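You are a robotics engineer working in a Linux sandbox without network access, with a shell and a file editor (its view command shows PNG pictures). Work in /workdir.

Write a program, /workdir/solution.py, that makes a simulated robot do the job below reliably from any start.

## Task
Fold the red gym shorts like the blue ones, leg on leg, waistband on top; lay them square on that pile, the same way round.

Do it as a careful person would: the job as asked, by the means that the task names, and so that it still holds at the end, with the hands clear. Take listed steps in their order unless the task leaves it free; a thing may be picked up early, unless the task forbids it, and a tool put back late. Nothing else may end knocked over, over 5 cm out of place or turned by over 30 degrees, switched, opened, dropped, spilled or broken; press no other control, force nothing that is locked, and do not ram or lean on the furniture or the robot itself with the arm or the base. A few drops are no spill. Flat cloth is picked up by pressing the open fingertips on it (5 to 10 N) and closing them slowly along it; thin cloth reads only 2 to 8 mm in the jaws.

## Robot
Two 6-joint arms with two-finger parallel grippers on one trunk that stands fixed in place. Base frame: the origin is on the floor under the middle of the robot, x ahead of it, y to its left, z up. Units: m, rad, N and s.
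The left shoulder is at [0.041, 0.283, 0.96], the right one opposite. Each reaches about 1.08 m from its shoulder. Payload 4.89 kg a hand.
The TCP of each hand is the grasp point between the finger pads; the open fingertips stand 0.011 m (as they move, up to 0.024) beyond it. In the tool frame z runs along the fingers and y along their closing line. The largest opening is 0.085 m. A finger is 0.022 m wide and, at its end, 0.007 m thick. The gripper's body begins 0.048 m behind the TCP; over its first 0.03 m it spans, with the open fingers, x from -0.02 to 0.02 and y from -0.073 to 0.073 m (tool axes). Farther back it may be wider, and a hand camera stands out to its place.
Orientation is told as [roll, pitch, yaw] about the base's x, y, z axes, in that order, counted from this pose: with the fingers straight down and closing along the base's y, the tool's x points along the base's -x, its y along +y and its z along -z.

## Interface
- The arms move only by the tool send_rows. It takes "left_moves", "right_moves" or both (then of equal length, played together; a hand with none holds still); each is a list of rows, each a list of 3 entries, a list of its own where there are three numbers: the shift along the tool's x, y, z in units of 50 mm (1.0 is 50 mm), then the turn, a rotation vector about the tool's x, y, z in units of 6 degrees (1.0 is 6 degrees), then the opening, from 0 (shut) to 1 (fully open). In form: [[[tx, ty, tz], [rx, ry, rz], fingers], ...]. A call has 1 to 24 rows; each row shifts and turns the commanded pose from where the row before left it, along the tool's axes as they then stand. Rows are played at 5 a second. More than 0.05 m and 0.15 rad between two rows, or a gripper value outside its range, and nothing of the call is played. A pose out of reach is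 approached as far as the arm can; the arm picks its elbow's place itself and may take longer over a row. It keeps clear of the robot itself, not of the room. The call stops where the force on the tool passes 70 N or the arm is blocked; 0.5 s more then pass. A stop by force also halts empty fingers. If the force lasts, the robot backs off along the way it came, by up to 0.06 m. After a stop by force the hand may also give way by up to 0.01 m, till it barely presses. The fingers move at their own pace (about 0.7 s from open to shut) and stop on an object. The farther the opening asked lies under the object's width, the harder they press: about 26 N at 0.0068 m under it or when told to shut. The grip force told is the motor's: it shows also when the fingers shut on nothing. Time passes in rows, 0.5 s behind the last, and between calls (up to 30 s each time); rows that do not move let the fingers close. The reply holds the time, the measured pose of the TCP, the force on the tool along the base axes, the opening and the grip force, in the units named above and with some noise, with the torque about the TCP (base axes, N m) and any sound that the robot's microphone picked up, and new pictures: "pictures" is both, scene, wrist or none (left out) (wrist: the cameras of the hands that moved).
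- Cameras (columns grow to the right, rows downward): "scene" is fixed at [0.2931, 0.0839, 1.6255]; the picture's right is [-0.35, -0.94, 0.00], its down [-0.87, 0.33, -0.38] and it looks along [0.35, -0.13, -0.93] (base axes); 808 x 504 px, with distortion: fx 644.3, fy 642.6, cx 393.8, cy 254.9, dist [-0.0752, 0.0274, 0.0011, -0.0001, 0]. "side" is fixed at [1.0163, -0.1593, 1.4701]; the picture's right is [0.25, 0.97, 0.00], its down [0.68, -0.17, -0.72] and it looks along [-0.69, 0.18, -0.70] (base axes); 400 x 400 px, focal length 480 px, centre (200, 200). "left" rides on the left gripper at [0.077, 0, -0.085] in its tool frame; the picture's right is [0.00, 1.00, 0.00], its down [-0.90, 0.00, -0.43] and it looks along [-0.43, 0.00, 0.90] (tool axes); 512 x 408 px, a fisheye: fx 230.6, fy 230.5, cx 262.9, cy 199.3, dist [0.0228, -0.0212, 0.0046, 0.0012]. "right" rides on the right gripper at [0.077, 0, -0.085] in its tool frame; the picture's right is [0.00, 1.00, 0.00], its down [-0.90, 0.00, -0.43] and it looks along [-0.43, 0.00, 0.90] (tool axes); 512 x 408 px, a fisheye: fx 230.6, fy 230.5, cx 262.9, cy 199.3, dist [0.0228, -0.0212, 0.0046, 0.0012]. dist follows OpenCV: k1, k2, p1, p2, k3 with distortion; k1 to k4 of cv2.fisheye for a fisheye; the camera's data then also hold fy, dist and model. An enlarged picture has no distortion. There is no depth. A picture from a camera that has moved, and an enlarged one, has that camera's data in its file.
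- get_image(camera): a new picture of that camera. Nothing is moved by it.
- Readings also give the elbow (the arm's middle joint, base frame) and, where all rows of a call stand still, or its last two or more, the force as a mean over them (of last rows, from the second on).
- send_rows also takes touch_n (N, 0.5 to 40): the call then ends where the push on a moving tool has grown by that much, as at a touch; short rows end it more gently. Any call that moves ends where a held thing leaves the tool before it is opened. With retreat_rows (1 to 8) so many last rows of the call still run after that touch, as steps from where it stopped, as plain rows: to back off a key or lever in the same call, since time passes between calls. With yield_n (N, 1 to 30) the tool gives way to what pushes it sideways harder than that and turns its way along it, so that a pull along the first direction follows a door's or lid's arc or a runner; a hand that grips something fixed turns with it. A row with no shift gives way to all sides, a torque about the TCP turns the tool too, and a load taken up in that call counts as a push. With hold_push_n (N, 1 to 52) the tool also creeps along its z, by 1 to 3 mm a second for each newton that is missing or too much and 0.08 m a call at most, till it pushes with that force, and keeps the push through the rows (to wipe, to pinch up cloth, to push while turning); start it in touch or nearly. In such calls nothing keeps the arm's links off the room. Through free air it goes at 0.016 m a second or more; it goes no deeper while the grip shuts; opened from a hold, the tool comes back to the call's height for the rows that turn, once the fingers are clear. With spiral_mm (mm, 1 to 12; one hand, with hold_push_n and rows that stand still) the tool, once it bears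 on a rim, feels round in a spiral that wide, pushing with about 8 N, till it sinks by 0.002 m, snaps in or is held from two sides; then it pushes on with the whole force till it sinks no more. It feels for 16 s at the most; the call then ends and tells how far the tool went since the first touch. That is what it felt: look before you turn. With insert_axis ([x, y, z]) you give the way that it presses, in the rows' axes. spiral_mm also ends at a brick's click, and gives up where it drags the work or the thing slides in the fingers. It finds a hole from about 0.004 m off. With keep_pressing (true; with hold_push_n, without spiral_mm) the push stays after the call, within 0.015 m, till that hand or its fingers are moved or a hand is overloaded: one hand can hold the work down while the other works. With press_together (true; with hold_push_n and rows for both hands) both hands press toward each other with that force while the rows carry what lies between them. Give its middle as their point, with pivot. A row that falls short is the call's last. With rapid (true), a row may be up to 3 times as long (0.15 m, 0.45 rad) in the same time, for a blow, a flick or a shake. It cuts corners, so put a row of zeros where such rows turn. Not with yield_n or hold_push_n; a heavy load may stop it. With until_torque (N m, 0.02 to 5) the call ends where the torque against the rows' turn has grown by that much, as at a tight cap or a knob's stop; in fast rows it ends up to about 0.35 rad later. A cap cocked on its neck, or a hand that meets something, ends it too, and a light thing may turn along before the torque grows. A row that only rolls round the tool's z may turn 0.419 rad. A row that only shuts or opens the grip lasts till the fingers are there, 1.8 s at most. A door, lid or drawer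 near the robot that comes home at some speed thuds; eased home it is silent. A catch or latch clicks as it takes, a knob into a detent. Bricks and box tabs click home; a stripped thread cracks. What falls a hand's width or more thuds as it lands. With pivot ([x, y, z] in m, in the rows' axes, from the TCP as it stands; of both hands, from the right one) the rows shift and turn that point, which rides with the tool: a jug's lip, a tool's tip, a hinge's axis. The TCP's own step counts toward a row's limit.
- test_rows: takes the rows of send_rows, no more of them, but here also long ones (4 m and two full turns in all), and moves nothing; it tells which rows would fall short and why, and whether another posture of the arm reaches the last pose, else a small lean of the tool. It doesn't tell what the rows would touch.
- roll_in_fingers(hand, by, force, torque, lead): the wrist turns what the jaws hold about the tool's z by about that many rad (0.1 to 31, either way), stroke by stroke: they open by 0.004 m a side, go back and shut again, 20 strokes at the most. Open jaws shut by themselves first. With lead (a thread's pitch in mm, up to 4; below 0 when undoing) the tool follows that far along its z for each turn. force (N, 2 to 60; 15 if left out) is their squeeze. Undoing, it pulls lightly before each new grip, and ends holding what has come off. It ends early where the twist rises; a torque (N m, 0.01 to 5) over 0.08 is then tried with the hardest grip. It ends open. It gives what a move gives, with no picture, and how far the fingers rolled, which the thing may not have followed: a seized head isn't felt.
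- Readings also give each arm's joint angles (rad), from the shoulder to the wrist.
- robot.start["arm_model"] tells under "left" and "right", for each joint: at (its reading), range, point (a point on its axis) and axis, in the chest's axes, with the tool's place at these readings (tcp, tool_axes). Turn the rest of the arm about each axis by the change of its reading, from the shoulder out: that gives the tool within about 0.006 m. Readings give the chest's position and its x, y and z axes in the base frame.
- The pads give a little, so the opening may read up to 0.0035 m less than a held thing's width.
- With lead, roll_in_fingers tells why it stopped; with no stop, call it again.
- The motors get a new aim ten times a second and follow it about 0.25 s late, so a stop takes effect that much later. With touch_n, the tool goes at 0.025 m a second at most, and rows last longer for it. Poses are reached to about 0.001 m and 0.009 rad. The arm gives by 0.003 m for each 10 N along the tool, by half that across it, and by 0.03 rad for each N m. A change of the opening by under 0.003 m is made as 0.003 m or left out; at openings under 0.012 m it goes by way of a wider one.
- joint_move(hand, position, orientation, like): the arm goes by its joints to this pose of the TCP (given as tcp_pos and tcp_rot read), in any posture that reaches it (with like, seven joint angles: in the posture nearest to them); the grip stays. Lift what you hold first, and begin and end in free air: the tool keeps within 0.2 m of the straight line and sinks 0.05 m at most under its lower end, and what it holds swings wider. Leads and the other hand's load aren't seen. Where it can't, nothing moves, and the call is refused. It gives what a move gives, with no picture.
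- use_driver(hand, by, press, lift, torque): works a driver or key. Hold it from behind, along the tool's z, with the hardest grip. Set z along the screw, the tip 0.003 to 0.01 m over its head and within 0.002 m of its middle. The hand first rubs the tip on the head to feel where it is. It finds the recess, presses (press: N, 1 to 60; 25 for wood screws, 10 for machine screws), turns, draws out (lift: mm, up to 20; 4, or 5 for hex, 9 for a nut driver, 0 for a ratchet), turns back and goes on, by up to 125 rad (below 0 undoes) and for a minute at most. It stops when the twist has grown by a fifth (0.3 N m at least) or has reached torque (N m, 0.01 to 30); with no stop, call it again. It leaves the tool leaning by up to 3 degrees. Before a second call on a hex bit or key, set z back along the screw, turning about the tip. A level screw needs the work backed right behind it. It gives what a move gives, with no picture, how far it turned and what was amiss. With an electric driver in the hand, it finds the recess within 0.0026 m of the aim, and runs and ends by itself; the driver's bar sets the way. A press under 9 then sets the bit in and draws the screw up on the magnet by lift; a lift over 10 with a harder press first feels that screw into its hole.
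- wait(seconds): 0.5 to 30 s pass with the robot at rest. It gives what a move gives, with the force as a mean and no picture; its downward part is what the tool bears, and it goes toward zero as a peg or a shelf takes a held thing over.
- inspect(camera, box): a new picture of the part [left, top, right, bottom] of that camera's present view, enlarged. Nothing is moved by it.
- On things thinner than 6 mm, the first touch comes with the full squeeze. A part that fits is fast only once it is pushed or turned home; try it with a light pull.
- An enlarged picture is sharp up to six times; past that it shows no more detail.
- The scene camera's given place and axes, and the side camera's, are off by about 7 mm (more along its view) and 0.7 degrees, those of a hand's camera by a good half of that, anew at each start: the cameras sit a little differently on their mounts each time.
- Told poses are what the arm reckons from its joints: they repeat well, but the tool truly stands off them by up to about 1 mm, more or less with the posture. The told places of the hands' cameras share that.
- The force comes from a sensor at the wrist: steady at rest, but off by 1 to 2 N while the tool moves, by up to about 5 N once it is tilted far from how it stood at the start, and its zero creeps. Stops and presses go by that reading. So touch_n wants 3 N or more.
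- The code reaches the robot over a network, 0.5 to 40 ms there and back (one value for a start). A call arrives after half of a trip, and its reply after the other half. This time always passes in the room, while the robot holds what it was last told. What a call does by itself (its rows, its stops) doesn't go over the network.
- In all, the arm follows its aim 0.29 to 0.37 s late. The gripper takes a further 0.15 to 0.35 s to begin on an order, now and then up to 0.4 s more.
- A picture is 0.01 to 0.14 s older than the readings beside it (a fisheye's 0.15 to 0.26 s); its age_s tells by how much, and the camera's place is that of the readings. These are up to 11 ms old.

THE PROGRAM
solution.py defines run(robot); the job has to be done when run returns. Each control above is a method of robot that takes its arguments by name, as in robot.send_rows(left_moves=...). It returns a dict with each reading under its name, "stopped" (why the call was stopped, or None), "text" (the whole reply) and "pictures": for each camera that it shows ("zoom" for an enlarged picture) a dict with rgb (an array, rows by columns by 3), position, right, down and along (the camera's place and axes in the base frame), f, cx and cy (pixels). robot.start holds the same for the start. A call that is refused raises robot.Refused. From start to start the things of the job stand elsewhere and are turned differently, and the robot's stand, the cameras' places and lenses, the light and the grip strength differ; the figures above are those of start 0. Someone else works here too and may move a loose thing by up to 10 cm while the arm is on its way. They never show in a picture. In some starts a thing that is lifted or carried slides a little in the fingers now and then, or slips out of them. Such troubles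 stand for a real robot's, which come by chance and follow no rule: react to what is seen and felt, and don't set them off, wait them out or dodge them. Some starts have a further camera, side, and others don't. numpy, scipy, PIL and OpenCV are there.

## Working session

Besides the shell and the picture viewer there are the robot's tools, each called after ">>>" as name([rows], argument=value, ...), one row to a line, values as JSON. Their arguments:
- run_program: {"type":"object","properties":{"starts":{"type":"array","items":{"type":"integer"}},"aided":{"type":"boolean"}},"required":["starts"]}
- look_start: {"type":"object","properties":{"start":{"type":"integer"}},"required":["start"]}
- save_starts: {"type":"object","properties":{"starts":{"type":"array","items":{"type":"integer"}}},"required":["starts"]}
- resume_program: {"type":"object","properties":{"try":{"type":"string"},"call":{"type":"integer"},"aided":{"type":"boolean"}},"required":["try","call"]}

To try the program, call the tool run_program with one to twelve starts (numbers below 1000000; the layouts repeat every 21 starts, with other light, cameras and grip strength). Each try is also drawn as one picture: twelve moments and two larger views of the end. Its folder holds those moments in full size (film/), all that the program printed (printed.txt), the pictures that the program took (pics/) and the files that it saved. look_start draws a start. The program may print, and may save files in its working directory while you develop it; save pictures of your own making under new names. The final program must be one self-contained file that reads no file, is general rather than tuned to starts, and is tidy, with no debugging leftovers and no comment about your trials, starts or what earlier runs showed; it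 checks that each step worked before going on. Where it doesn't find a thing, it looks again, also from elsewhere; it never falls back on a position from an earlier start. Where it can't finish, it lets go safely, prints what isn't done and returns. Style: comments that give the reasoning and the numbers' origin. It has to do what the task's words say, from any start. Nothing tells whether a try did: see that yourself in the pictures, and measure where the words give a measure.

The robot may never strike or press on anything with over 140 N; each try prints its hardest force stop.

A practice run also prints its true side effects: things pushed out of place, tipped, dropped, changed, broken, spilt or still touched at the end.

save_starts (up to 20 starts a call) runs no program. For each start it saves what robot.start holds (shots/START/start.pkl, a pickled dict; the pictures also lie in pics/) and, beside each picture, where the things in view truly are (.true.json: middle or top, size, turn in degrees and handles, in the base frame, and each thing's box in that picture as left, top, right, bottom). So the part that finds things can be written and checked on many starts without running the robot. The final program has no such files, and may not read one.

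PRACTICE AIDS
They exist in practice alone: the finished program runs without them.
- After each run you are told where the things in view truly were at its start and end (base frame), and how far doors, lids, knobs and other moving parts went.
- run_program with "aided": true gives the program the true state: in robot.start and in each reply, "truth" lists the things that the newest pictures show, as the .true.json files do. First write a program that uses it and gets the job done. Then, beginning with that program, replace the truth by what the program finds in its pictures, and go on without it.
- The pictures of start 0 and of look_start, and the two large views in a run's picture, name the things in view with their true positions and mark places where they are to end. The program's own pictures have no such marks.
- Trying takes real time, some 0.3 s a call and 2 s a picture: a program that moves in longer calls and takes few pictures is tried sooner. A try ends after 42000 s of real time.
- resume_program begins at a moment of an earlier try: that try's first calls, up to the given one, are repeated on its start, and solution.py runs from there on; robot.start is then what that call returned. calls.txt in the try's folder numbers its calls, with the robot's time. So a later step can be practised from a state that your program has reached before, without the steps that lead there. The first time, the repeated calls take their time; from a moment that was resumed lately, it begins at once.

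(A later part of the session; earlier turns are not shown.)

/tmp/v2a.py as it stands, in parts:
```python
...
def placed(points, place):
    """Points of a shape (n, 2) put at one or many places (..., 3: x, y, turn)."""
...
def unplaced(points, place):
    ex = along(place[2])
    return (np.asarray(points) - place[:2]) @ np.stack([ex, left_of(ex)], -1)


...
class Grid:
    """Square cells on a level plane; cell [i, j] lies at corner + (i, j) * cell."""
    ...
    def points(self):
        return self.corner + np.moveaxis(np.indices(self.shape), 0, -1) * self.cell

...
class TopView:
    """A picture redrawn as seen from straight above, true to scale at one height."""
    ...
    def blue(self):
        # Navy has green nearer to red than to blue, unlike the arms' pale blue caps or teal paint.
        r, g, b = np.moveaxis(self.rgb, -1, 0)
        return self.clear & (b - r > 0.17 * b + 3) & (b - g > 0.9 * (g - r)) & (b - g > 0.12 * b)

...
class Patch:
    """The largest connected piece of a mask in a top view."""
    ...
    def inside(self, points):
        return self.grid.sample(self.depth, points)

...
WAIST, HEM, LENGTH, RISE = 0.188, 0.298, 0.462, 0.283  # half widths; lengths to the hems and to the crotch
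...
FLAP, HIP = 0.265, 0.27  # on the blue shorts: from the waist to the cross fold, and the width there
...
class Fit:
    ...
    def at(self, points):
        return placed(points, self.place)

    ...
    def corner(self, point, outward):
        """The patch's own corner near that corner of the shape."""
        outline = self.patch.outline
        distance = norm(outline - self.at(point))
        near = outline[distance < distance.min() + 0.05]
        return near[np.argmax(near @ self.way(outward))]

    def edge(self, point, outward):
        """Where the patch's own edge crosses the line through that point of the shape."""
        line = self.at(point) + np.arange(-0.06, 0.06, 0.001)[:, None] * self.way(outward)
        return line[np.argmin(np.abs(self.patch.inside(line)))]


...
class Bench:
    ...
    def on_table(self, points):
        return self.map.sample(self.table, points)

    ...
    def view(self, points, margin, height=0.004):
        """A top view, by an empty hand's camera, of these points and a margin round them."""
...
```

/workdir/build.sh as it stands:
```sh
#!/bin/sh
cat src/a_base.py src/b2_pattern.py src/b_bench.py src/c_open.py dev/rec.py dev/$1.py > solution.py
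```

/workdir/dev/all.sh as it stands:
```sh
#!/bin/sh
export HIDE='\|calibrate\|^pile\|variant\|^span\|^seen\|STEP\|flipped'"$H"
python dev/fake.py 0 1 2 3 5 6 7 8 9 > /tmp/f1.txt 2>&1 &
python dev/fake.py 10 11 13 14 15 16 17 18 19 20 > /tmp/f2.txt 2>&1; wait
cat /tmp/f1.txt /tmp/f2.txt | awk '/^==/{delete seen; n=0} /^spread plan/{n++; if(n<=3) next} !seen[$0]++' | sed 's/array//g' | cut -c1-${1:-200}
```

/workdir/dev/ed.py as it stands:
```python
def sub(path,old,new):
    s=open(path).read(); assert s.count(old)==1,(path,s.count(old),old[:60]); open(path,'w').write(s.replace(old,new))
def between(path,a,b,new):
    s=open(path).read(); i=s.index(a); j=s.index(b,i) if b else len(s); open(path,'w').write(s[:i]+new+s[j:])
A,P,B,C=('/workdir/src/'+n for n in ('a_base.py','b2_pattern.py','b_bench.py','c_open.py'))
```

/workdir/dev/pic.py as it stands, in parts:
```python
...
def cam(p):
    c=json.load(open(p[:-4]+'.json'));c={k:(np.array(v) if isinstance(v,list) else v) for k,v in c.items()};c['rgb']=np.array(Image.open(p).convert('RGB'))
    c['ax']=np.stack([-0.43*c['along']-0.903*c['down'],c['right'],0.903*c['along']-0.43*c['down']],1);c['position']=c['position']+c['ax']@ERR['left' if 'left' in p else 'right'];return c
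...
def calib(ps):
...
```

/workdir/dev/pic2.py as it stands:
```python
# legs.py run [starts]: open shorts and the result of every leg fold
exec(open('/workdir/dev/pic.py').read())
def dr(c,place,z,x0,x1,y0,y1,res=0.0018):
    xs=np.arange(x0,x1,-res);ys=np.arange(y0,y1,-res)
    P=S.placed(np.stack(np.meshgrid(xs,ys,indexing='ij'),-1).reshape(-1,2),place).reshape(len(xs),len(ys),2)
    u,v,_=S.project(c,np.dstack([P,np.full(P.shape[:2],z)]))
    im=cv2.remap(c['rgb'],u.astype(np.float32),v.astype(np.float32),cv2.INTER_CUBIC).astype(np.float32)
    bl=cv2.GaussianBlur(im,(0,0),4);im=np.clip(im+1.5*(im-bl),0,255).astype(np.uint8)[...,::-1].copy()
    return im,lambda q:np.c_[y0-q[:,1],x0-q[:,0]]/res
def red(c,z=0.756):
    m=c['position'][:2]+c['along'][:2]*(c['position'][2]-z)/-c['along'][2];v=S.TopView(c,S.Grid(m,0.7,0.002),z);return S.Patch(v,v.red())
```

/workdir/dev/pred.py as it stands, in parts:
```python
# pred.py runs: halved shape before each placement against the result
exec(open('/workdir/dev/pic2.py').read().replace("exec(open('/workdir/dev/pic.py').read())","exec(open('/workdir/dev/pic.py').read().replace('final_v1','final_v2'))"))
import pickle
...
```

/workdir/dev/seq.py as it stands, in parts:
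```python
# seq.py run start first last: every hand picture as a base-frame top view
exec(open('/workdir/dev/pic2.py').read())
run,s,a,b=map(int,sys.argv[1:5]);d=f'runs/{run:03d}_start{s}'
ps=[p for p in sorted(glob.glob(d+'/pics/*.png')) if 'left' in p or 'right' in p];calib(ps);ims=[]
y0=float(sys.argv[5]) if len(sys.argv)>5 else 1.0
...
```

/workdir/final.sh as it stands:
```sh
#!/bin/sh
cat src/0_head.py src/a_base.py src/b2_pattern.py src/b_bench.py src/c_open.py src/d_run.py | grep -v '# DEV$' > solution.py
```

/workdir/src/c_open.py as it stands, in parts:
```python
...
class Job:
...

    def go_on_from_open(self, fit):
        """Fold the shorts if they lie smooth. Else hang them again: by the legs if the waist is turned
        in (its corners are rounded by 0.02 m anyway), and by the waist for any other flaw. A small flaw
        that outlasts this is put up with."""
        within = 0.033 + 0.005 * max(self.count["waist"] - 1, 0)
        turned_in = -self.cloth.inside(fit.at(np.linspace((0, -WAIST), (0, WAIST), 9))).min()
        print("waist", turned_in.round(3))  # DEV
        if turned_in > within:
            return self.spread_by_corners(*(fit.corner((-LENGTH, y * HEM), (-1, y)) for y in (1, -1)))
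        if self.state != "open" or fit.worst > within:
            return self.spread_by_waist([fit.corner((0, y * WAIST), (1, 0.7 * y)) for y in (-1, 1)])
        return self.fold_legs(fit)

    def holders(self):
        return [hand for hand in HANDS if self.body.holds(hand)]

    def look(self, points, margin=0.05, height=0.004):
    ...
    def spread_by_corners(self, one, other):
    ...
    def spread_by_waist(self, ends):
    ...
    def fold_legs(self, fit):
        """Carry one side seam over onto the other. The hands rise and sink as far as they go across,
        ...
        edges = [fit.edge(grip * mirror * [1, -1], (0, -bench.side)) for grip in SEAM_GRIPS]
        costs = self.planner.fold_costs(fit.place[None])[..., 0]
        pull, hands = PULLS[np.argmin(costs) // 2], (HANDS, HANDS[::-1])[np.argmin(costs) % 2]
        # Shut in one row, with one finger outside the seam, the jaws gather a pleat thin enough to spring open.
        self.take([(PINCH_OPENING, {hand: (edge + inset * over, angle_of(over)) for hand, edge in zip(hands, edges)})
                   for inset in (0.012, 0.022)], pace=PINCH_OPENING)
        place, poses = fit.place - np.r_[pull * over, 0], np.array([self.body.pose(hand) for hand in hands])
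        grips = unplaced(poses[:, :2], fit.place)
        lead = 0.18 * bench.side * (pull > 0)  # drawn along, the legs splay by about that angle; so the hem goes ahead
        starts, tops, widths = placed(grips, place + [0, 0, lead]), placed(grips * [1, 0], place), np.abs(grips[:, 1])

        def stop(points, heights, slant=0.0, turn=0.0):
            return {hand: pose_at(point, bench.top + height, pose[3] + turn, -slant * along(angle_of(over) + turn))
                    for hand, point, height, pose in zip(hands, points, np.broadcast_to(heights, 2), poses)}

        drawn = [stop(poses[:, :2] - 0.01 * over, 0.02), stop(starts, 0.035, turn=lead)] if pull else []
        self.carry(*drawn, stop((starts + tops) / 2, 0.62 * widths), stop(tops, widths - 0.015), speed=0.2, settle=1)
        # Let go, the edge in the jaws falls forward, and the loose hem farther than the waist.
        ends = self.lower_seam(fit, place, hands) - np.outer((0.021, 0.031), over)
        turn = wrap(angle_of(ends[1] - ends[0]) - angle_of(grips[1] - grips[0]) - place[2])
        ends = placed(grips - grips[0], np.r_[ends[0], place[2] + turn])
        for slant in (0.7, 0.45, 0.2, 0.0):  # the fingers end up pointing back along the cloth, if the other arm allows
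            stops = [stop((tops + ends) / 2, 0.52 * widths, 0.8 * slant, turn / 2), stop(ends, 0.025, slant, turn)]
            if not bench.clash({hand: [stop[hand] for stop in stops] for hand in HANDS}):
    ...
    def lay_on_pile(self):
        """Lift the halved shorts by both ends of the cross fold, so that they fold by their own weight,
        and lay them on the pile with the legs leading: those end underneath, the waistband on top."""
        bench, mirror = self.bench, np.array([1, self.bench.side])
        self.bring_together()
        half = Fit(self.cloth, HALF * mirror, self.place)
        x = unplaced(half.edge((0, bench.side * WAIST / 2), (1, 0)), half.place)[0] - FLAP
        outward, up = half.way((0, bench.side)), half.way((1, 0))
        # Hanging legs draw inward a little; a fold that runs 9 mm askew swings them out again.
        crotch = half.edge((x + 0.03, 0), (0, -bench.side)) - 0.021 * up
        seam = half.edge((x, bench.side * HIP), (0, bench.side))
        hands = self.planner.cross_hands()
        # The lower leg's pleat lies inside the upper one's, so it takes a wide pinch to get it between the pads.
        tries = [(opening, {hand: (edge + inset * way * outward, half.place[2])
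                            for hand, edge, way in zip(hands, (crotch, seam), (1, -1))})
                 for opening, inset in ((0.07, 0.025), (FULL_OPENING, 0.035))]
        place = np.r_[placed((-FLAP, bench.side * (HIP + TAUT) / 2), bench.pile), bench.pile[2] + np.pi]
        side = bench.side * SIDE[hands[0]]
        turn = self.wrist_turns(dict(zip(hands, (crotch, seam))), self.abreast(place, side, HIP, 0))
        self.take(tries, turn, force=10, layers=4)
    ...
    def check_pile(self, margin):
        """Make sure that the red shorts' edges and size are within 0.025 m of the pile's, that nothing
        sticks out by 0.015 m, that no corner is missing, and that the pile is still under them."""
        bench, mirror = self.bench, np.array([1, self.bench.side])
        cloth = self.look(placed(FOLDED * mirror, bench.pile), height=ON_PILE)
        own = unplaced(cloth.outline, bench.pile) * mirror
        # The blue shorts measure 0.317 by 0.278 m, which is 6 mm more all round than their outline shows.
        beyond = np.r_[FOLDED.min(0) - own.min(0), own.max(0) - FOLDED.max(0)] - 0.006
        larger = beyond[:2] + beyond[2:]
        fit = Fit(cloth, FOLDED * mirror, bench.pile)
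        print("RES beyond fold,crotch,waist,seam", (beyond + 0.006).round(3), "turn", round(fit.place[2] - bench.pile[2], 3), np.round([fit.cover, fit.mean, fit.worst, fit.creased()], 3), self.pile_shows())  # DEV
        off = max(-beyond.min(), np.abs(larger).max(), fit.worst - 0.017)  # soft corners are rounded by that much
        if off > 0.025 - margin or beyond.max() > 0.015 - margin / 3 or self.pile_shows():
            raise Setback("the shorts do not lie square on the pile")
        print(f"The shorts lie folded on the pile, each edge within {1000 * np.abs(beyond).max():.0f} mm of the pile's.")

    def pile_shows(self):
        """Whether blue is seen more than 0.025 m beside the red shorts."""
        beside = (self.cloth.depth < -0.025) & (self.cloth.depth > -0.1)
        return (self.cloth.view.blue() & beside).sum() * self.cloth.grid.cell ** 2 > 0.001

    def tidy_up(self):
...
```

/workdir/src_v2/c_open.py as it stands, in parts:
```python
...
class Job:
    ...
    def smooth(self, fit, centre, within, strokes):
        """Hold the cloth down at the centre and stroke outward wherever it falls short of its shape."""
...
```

View /tmp/a.png

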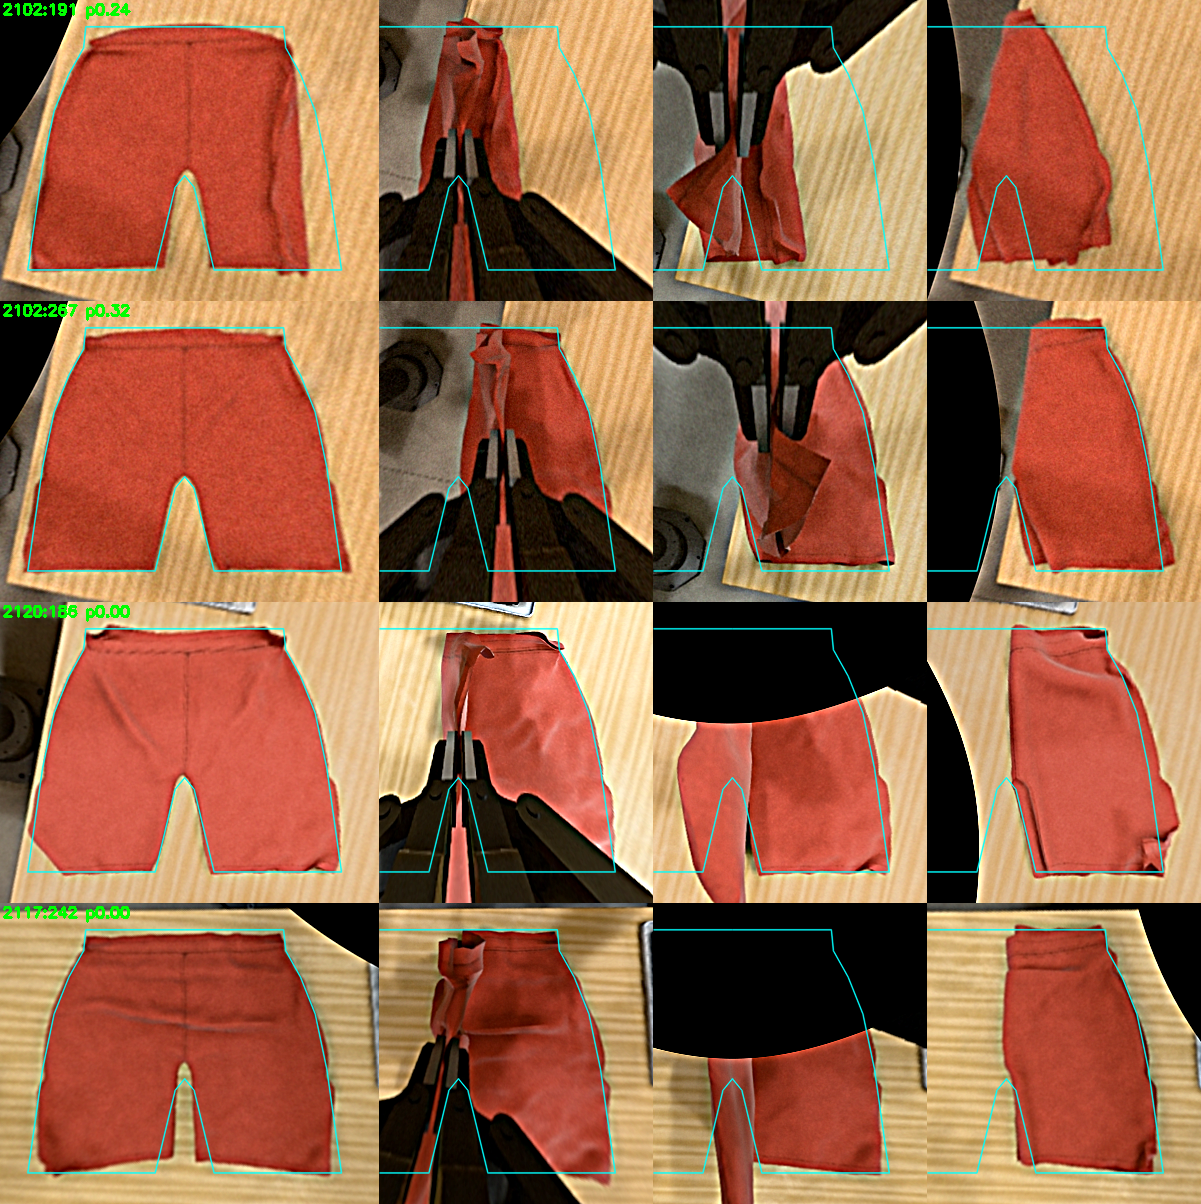

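```bash
cd /workdir && cat dev/seq.py; python3 - <<'EOF'
exec(open('/workdir/dev/pic2.py').read().replace("exec(open('/workdir/dev/pic.py').read())","exec(open('/workdir/dev/pic.py').read().replace('final_v1','final_v2'))"))
d='runs/025_start2118';ps=[p for p in sorted(glob.glob(d+'/pics/*.png')) if 'left' in p or 'right' in p];calib(ps);ims=[]
for k in (157,253,356):
    c=cam(f'{d}/pics/{k}_left.png');g=S.Grid(c['position'][:2],0.25,0.001);v=S.TopView(c,g,0.798);r=S.Patch(v,v.red())
    im=np.clip(v.rgb,0,255).astype(np.uint8)[...,::-1].copy();m=v.blue()&(r.depth<-0.025)&(r.depth>-0.1);im[m]=(0,255,0);ims.append(im);print(np.median(v.rgb[m],0),np.median(v.rgb[v.blue()&(r.depth>-0.015)],0),np.median(v.rgb[r.mask],0))
cv2.imwrite('/tmp/b.png',np.hstack(ims))
EOF
python3 dev/seq.py 25 2102 60 190
```

```text
# seq.py run start first last: every hand picture as a base-frame top view
exec(open('/workdir/dev/pic2.py').read())
run,s,a,b=map(int,sys.argv[1:5]);d=f'runs/{run:03d}_start{s}'
ps=[p for p in sorted(glob.glob(d+'/pics/*.png')) if 'left' in p or 'right' in p];calib(ps);ims=[]
y0=float(sys.argv[5]) if len(sys.argv)>5 else 1.0
for p in ps:
    k=int(p.split('/')[-1].split('_')[0])
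    if a<=k<=b:
        im,_=dr(cam(p),np.zeros(3),0.756,1.3,0.25,y0,y0-1.4,0.006);cv2.putText(im,p.split('/')[-1][:5],(2,14),0,0.5,(0,255,0),2);ims.append(im)
k=6
ims+=[ims[0]*0]*(-len(ims)%k)
cv2.imwrite('/tmp/a.png',np.vstack([np.hstack(ims[i:i+k]) for i in range(0,len(ims),k)]))
[21.168777 25.500875 32.13235 ] [43.08599 60.75613 97.6175 ] [162.37701   63.590927  55.461037]
[23.623903 28.643486 35.731377] [ 50.777164  66.59861  108.512474] [165.88902  64.76851  56.91224]
[26.069857 31.567482 38.56337 ] [ 70.820885  76.98378  111.74077 ] [156.79259   60.318813  52.53793 ]
```

View /tmp/b.png

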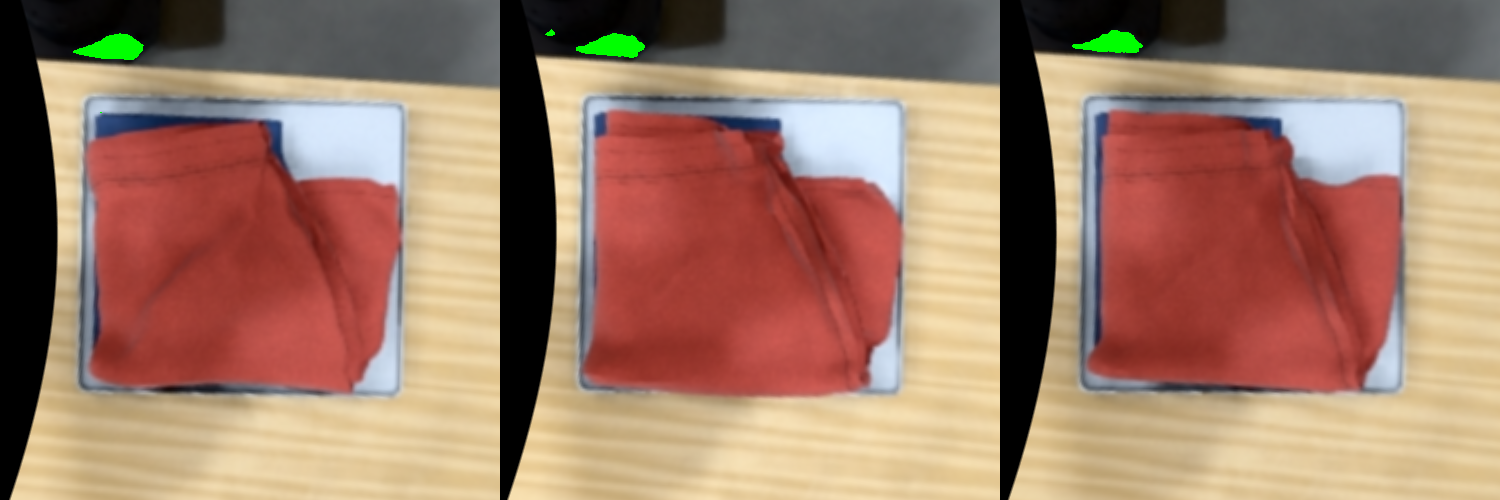

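View /tmp/a.png

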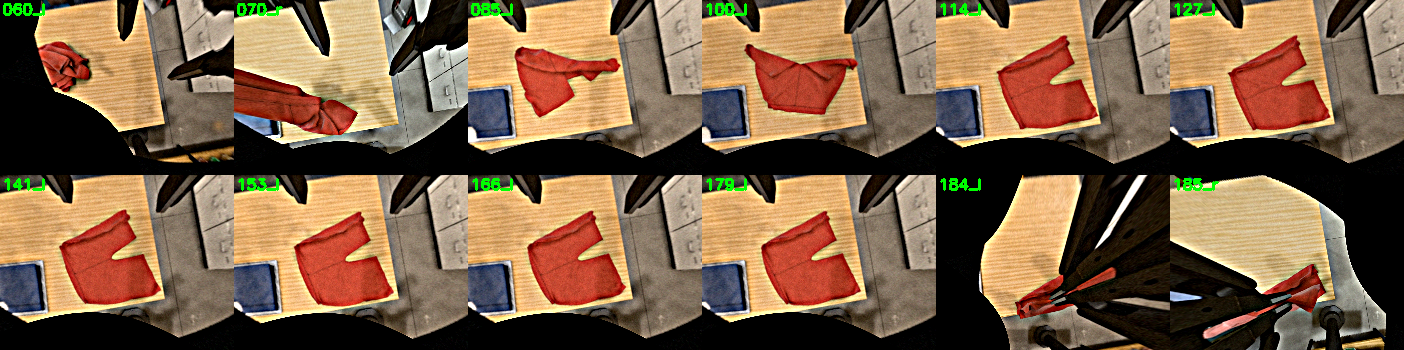

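```bash
cd /workdir && cp -r src src_v6 && python3 - <<'EOF'
exec(open('/workdir/dev/ed.py').read())
between(C,'    def go_on_from_open(self, fit):','    def holders(self):','''    def go_on_from_open(self, fit):
        """Fold the shorts if they lie smooth. Else hang them again, by the waist and by the legs in turn,
        and always by the legs if the waist is turned in (its corners are rounded by 0.02 m anyway).
        A small flaw that outlasts this is put up with."""
        within = 0.033 + 0.005 * max(self.count["waist"] - 1, 0)
        turned_in = -self.cloth.inside(fit.at(np.linspace((0, -WAIST), (0, WAIST), 9))).min()
        print("waist", turned_in.round(3))  # DEV
        hung_twice = self.state == "open" and self.count["waist"] % 2 == 0
        if turned_in > within or (hung_twice and fit.worst > within):
            return self.spread_by_corners(*(fit.corner((-LENGTH, y * HEM), (-1, y)) for y in (1, -1)))
        if self.state != "open" or fit.worst > within:
            return self.spread_by_waist([fit.corner((0, y * WAIST), (1, 0.7 * y)) for y in (-1, 1)])
        self.count["waist"] = 0
        return self.fold_legs(fit)

''')
sub(C,'''        lead = 0.18 * bench.side * (pull > 0)  # drawn along, the legs splay by about that angle; so the hem goes ahead
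        starts, tops, widths = placed(grips, place + [0, 0, lead]), placed(grips * [1, 0], place), np.abs(grips[:, 1])
''','''        # A pull ends short by what the pleats have taken up, and with the hem ahead by as much as the legs splay.
        lead = np.r_[0.03 * over, 0.18 * bench.side] * (pull > 0)
        starts, tops, widths = placed(grips, place + lead), placed(grips * [1, 0], place), np.abs(grips[:, 1])
''')
sub(C,'stop(starts, 0.035, turn=lead)]','stop(starts, 0.035, turn=lead[2])]')
sub(C,'''        x = unplaced(half.edge((0, bench.side * WAIST / 2), (1, 0)), half.place)[0] - FLAP
''','')
sub(C,'''a fold that runs 9 mm askew swings them out again.
        crotch = half.edge((x + 0.03, 0), (0, -bench.side)) - 0.021 * up
        seam = half.edge((x, bench.side * HIP), (0, bench.side))
''','''a fold that runs 8 mm askew swings them out again.
        crotch = half.edge((0.03 - FLAP, 0), (0, -bench.side)) - 0.022 * up
        seam = half.edge((-FLAP, bench.side * HIP), (0, bench.side))
''')
sub(C,'''        off = max(-beyond.min(), np.abs(larger).max(), fit.worst - 0.017)  # soft corners are rounded by that much
''','''        askew = FLAP * abs(fit.place[2] - bench.pile[2])
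        off = max(-beyond.min(), np.abs(larger).max(), askew, fit.worst - 0.017)  # soft corners are rounded by that much
''')
sub(C,'''        """Whether blue is seen more than 0.025 m beside the red shorts."""
        beside = (self.cloth.depth < -0.025) & (self.cloth.depth > -0.1)
        return (self.cloth.view.blue() & beside).sum() * self.cloth.grid.cell ** 2 > 0.001
''','''        """Whether blue is seen on the table more than 0.025 m beside the red shorts."""
        cloth = self.cloth
        beside = (-0.1 < cloth.depth) & (cloth.depth < -0.025) & (self.bench.on_table(cloth.grid.points()) > 0.03)
        return (cloth.view.blue() & beside).sum() * cloth.grid.cell ** 2 > 0.001
''')
EOF
python3 - <<'EOF'
import numpy as np
# parallax of the table edge in a view taken at pile height
for h,d in ((0.32,0.22),(0.32,0.2),(0.4,0.25)): print(d*0.048/h)
EOF
grep -n "hands did not" -B3 runs/025_start2117/printed.txt | head; head -5 runs/025_start2117/calls.txt; grep -i "stop\|short\|block" runs/025_start*/calls.txt | cut -c1-220 | grep -v "touch" | head -30
```

```text
0.033
0.030000000000000002
0.03
1-Going back a step: the cloth slipped out of the fingers.
2-Going back a step: the cloth slipped out of the fingers.
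3-Going back a step: the cloth slipped out of the fingers.
4:Going back a step: the hands did not get to their goal.
1 2.4 s send_rows
2 2.5 s get_image
3 2.5 s get_image
4 4.6 s send_rows
5 6.0 s send_rows
```

```bash
cd /workdir && python3 - <<'EOF'
exec(open('/workdir/dev/ed.py').read())
sub(C,'''        cloth = self.cloth
        beside = (-0.1 < cloth.depth) & (cloth.depth < -0.025) & (self.bench.on_table(cloth.grid.points()) > 0.03)
''','''        cloth = self.cloth
        beside = (-0.1 < cloth.depth) & (cloth.depth < -0.025)
        beside &= self.bench.on_table(cloth.grid.points()) > 0.03  # drawn at the pile's height, its edge comes that near
''')
EOF
./build.sh e7; timeout 560 dev/all.sh 160 > /tmp/dry.txt; grep -c "^==" /tmp/dry.txt; grep -c "lie folded" /tmp/dry.txt; grep "CRASH\|FAILED\|Traceback\|Going\|CLASH" /tmp/dry.txt; ./final.sh; python3 -c "import solution"; grep -c DEV solution.py; awk 'length>122' solution.py; cp solution.py final_v3.py
```

```text
19
19
Going back a step: the fingers did not get hold of the cloth.
0
```

>>> run_program(starts=[2121,2122,2123,2124,2125,2126,2127,2128,2129,2130,2131,2132])

```text
start 2121: the program ran to its end; ended at 261 s after 121 calls; force stops 0; side effects: none; picture: runs/026_start2121/film.png
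truly, at the start (base frame, m): red gym shorts middle [0.638, 0.086, 0.782], its own corners (two of the hem, then the upper outer ends) [[0.657, 0.047, 0.751], [0.751, 0.127, 0.751], [0.691, 0.214, 0.756], [0.572, 0.159, 0.752]], the middle of its top edge [0.683, 0.153, 0.751], 18% lying open
truly, at the end (base frame, m): red gym shorts middle [0.972, 0.409, 0.798], its own corners (two of the hem, then the upper outer ends) [[1.057, 0.538, 0.788], [1.017, 0.571, 0.792], [0.906, 0.542, 0.79], [0.872, 0.524, 0.81]], the middle of its top edge [0.776, 0.398, 0.794], 30% lying open
The shorts lie folded on the pile, each edge within 5 mm of the pile's.

start 2122: the program ran to its end; ended at 393 s after 160 calls; force stops 0; side effects: none; picture: runs/026_start2122/film.png
truly, at the start (base frame, m): red gym shorts middle [0.828, -0.392, 0.782], its own corners (two of the hem, then the upper outer ends) [[0.872, -0.394, 0.751], [0.845, -0.273, 0.751], [0.74, -0.287, 0.756], [0.733, -0.417, 0.752]], the middle of its top edge [0.79, -0.322, 0.751], 19% lying open; folded blue shorts middle [0.653, 0.165, 0.778], turned 99.0 degrees; folded blue shorts middle [0.662, 0.17, 0.762], turned 97.0 degrees; linen tray middle [0.651, 0.161, 0.756], turned 98.0 degrees
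truly, at the end (base frame, m): red gym shorts middle [0.677, 0.153, 0.799], its own corners (two of the hem, then the upper outer ends) [[0.611, 0.306, 0.787], [0.578, 0.302, 0.793], [0.538, 0.184, 0.796], [0.521, 0.172, 0.799]], the middle of its top edge [0.549, -0.001, 0.798], 29% lying open
Going back a step: the legs do not lie on each other.
The shorts lie folded on the pile, each edge within 2 mm of the pile's.

start 2123: the program ran to its end; ended at 329 s after 135 calls; force stops 0; side effects: none; picture: runs/026_start2123/film.png
truly, at the start (base frame, m): red gym shorts middle [0.778, 0.224, 0.782], its own corners (two of the hem, then the upper outer ends) [[0.822, 0.23, 0.751], [0.774, 0.344, 0.752], [0.673, 0.313, 0.756], [0.69, 0.183, 0.752]], the middle of its top edge [0.728, 0.286, 0.751], 19% lying open; folded blue shorts middle [0.635, 0.76, 0.778], turned 96.0 degrees; folded blue shorts middle [0.646, 0.762, 0.762], turned 95.0 degrees; linen tray middle [0.632, 0.756, 0.756], turned 95.0 degrees
truly, at the end (base frame, m): red gym shorts middle [0.651, 0.73, 0.797], its own corners (two of the hem, then the upper outer ends) [[0.559, 0.88, 0.799], [0.591, 0.879, 0.787], [0.512, 0.757, 0.807], [0.492, 0.738, 0.789]], the middle of its top edge [0.524, 0.585, 0.806], 30% lying open
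The shorts lie folded on the pile, each edge within 6 mm of the pile's.

start 2124: the program ran to its end; ended at 1115 s after 409 calls; force stops 0; side effects: none; picture: runs/026_start2124/film.png
truly, at the start (base frame, m): red gym shorts middle [0.744, -0.1, 0.782], its own corners (two of the hem, then the upper outer ends) [[0.779, -0.126, 0.751], [0.824, -0.011, 0.751], [0.729, 0.037, 0.756], [0.651, -0.068, 0.752]], the middle of its top edge [0.751, -0.02, 0.751], 19% lying open; folded blue shorts middle [0.726, 0.395, 0.778], turned 82.0 degrees; folded blue shorts middle [0.737, 0.391, 0.762], turned 80.0 degrees
truly, at the end (base frame, m): red gym shorts middle [0.743, 0.381, 0.799], its own corners (two of the hem, then the upper outer ends) [[0.691, 0.542, 0.789], [0.747, 0.526, 0.789], [0.606, 0.446, 0.821], [0.619, 0.446, 0.793]], the middle of its top edge [0.574, 0.274, 0.794], 30% lying open
Going back a step: the legs do not lie on each other.
Going back a step: the cloth slipped out of the fingers.
The shorts lie folded on the pile, each edge within 2 mm of the pile's.

start 2125: the program ran to its end; ended at 525 s after 197 calls; force stops 0; side effects: none; picture: runs/026_start2125/film.png
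truly, at the start (base frame, m): red gym shorts middle [0.668, -0.442, 0.782], its own corners (two of the hem, then the upper outer ends) [[0.711, -0.434, 0.751], [0.656, -0.322, 0.751], [0.557, -0.36, 0.756], [0.581, -0.488, 0.752]], the middle of its top edge [0.614, -0.383, 0.751], 19% lying open; folded blue shorts middle [0.612, 0.07, 0.778], turned 88.0 degrees; folded blue shorts middle [0.622, 0.072, 0.762], turned 86.0 degrees; linen tray middle [0.609, 0.066, 0.756], turned 87.0 degrees
truly, at the end (base frame, m): red gym shorts middle [0.631, 0.055, 0.797], its own corners (two of the hem, then the upper outer ends) [[0.606, 0.223, 0.789], [0.559, 0.22, 0.797], [0.483, 0.112, 0.794], [0.505, 0.087, 0.83]], the middle of its top edge [0.481, -0.078, 0.792], 30% lying open
Going back a step: the cloth slipped out of the fingers.
Going back a step: the cloth slipped out of the fingers.
The shorts lie folded on the pile, each edge within 11 mm of the pile's.

start 2126: the program ran to its end; ended at 538 s after 198 calls; force stops 0; side effects: none; picture: runs/026_start2126/film.png
truly, at the start (base frame, m): red gym shorts middle [0.527, -0.526, 0.782], its own corners (two of the hem, then the upper outer ends) [[0.569, -0.535, 0.751], [0.561, -0.411, 0.752], [0.455, -0.409, 0.756], [0.429, -0.536, 0.752]], the middle of its top edge [0.499, -0.451, 0.751], 19% lying open; folded blue shorts middle [0.649, 0.07, 0.778], turned 83.0 degrees; folded blue shorts middle [0.659, 0.071, 0.762], turned 82.0 degrees; linen tray middle [0.646, 0.067, 0.756], turned 83.0 degrees
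truly, at the end (base frame, m): red gym shorts middle [0.663, 0.055, 0.798], its own corners (two of the hem, then the upper outer ends) [[0.658, 0.22, 0.787], [0.582, 0.217, 0.788], [0.542, 0.109, 0.809], [0.525, 0.1, 0.804]], the middle of its top edge [0.503, -0.073, 0.806], 31% lying open
The shorts lie folded on the pile, each edge within 9 mm of the pile's.

start 2127: the program ran to its end; ended at 322 s after 129 calls; force stops 0; side effects: none; picture: runs/026_start2127/film.png
truly, at the start (base frame, m): red gym shorts middle [0.78, -0.085, 0.782], its own corners (two of the hem, then the upper outer ends) [[0.818, -0.107, 0.751], [0.849, 0.014, 0.751], [0.749, 0.049, 0.756], [0.685, -0.064, 0.752]], the middle of its top edge [0.778, -0.005, 0.751], 18% lying open
truly, at the end (base frame, m): red gym shorts middle [0.768, 0.447, 0.797], its own corners (two of the hem, then the upper outer ends) [[0.672, 0.588, 0.797], [0.746, 0.607, 0.787], [0.629, 0.503, 0.826], [0.616, 0.483, 0.795]], the middle of its top edge [0.61, 0.321, 0.802], 31% lying open
Going back a step: the cloth slipped out of the fingers.
The shorts lie folded on the pile, each edge within 6 mm of the pile's.

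start 2128: the program ran to its end; ended at 830 s after 323 calls; force stops 0; side effects: none; picture: runs/026_start2128/film.png
truly, at the start (base frame, m): red gym shorts middle [0.818, 0.172, 0.782], its own corners (two of the hem, then the upper outer ends) [[0.777, 0.184, 0.751], [0.773, 0.06, 0.751], [0.878, 0.047, 0.756], [0.916, 0.172, 0.752]], the middle of its top edge [0.839, 0.094, 0.751], 18% lying open
truly, at the end (base frame, m): red gym shorts middle [0.944, -0.37, 0.8], its own corners (two of the hem, then the upper outer ends) [[1.058, -0.512, 0.794], [1.004, -0.507, 0.787], [1.086, -0.376, 0.828], [1.083, -0.371, 0.809]], the middle of its top edge [1.064, -0.228, 0.805], 29% lying open
Going back a step: no corner of the shorts is within reach.
Going back a step: no corner of the shorts is within reach.
Going back a step: the cloth slipped out of the fingers.
The shorts lie folded on the pile, each edge within 9 mm of the pile's.

start 2129: the program ran to its end; ended at 324 s after 128 calls; force stops 0; side effects: none; picture: runs/026_start2129/film.png
truly, at the start (base frame, m): red gym shorts middle [0.613, 0.109, 0.782], its own corners (two of the hem, then the upper outer ends) [[0.657, 0.109, 0.751], [0.623, 0.228, 0.751], [0.519, 0.21, 0.756], [0.519, 0.079, 0.752]], the middle of its top edge [0.571, 0.177, 0.751], 18% lying open; folded blue shorts middle [0.628, 0.555, 0.778], turned 87.0 degrees; folded blue shorts middle [0.638, 0.556, 0.762], turned 85.0 degrees; linen tray middle [0.625, 0.552, 0.756], turned 86.0 degrees
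truly, at the end (base frame, m): red gym shorts middle [0.644, 0.55, 0.798], its own corners (two of the hem, then the upper outer ends) [[0.577, 0.716, 0.785], [0.617, 0.684, 0.788], [0.511, 0.593, 0.837], [0.513, 0.608, 0.794]], the middle of its top edge [0.479, 0.436, 0.794], 30% lying open
The shorts lie folded on the pile, each edge within 8 mm of the pile's.

start 2130: the program ran to its end; ended at 372 s after 146 calls; force stops 0; side effects: none; picture: runs/026_start2130/film.png
truly, at the start (base frame, m): red gym shorts middle [0.746, 0.246, 0.782], its own corners (two of the hem, then the upper outer ends) [[0.789, 0.237, 0.751], [0.779, 0.361, 0.752], [0.673, 0.363, 0.756], [0.649, 0.234, 0.752]], the middle of its top edge [0.718, 0.32, 0.751], 19% lying open
truly, at the end (base frame, m): red gym shorts middle [0.686, 0.764, 0.798], its own corners (two of the hem, then the upper outer ends) [[0.653, 0.92, 0.787], [0.624, 0.893, 0.803], [0.545, 0.809, 0.792], [0.546, 0.795, 0.828]], the middle of its top edge [0.545, 0.622, 0.799], 29% lying open
Going back a step: the cloth slipped out of the fingers.
The shorts lie folded on the pile, each edge within 5 mm of the pile's.

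start 2131: the program ran to its end; ended at 401 s after 173 calls; force stops 0; side effects: none; picture: runs/026_start2131/film.png
truly, at the start (base frame, m): red gym shorts middle [0.658, -0.013, 0.782], its own corners (two of the hem, then the upper outer ends) [[0.697, -0.032, 0.751], [0.721, 0.09, 0.751], [0.619, 0.119, 0.756], [0.561, 0.002, 0.752]], the middle of its top edge [0.651, 0.067, 0.751], 19% lying open; folded blue shorts middle [0.653, 0.598, 0.778], turned 84.0 degrees; folded blue shorts middle [0.664, 0.601, 0.762], turned 82.0 degrees
truly, at the end (base frame, m): red gym shorts middle [0.674, 0.57, 0.798], its own corners (two of the hem, then the upper outer ends) [[0.607, 0.734, 0.793], [0.656, 0.721, 0.787], [0.531, 0.622, 0.818], [0.539, 0.628, 0.803]], the middle of its top edge [0.507, 0.458, 0.801], 31% lying open
Going back a step: the upper leg does not lie smooth.
The shorts lie folded on the pile, each edge within 4 mm of the pile's.

start 2132: the program ran to its end; ended at 675 s after 259 calls; force stops 0; side effects: none; picture: runs/026_start2132/film.png
truly, at the start (base frame, m): red gym shorts middle [0.66, 0.005, 0.782], its own corners (two of the hem, then the upper outer ends) [[0.704, 0.003, 0.751], [0.676, 0.123, 0.751], [0.571, 0.11, 0.756], [0.566, -0.021, 0.752]], the middle of its top edge [0.622, 0.074, 0.751], 18% lying open; folded blue shorts middle [0.513, 0.535, 0.778], turned 92.0 degrees; folded blue shorts middle [0.524, 0.535, 0.762], turned 90.0 degrees; linen tray middle [0.51, 0.531, 0.756], turned 91.0 degrees
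truly, at the end (base frame, m): red gym shorts middle [0.53, 0.524, 0.798], its own corners (two of the hem, then the upper outer ends) [[0.438, 0.684, 0.795], [0.505, 0.684, 0.787], [0.388, 0.567, 0.824], [0.389, 0.552, 0.793]], the middle of its top edge [0.389, 0.387, 0.795], 30% lying open; folded blue shorts middle [0.511, 0.542, 0.778], turned 92.0 degrees; folded blue shorts middle [0.522, 0.542, 0.762], turned 91.0 degrees; linen tray middle [0.509, 0.538, 0.756], turned 92.0 degrees
Going back a step: the shorts do not lie square on the pile.
Going back a step: the cloth slipped out of the fingers.
The shorts lie folded on the pile, each edge within 5 mm of the pile's.
```

```bash
cd /workdir; python3 dev/tops.py 26 | grep beyond; cp /tmp/a.png /tmp/b.png; python3 dev/seq.py 26 2124 50 500 0.75; cp /tmp/a.png /tmp/c.png;  python3 dev/seq.py 26 2128 30 500 0.6
```

```text
2121 s/110_left.png s/124_left.png 5 beyond fold,y-,waist,y+ [ 7. 11.  3.  1.] max out 15, max in 11
2122 s/174_left.png s/185_left.png 2 beyond fold,y-,waist,y+ [4. 7. 5. 5.] max out 15, max in 8
2123 s/145_left.png s/159_left.png 3 beyond fold,y-,waist,y+ [4. 8. 7. 6.] max out 11, max in 7
2124 s/451_left.png s/463_left.png 2 beyond fold,y-,waist,y+ [ 7. 11.  2.  3.] max out 12, max in 6
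2125 s/217_left.png s/227_left.png 2 beyond fold,y-,waist,y+ [ 4. -3.  2.  4.] max out 10, max in 10
2126 s/223_left.png s/235_left.png 2 beyond fold,y-,waist,y+ [ 6.  4.  7. 13.] max out 24, max in 14
2127 s/139_left.png s/152_left.png 3 beyond fold,y-,waist,y+ [ 6. 13. 12.  7.] max out 24, max in 10
2128 /351_right.png /364_right.png 3 beyond fold,y-,waist,y+ [ 1.  9. 13. -0.] max out 22, max in 6
2129 s/145_left.png s/157_left.png 2 beyond fold,y-,waist,y+ [ 6. 14. 13. -4.] max out 18, max in 13
2130 s/159_left.png s/171_left.png 3 beyond fold,y-,waist,y+ [8. 6. 0. 7.] max out 9, max in 17
2131 s/187_left.png s/199_left.png 3 beyond fold,y-,waist,y+ [12. 10.  7.  4.] max out 13, max in 5
2132 s/289_left.png s/301_left.png 2 beyond fold,y-,waist,y+ [ 7. 12.  0.  2.] max out 15, max in 5
```

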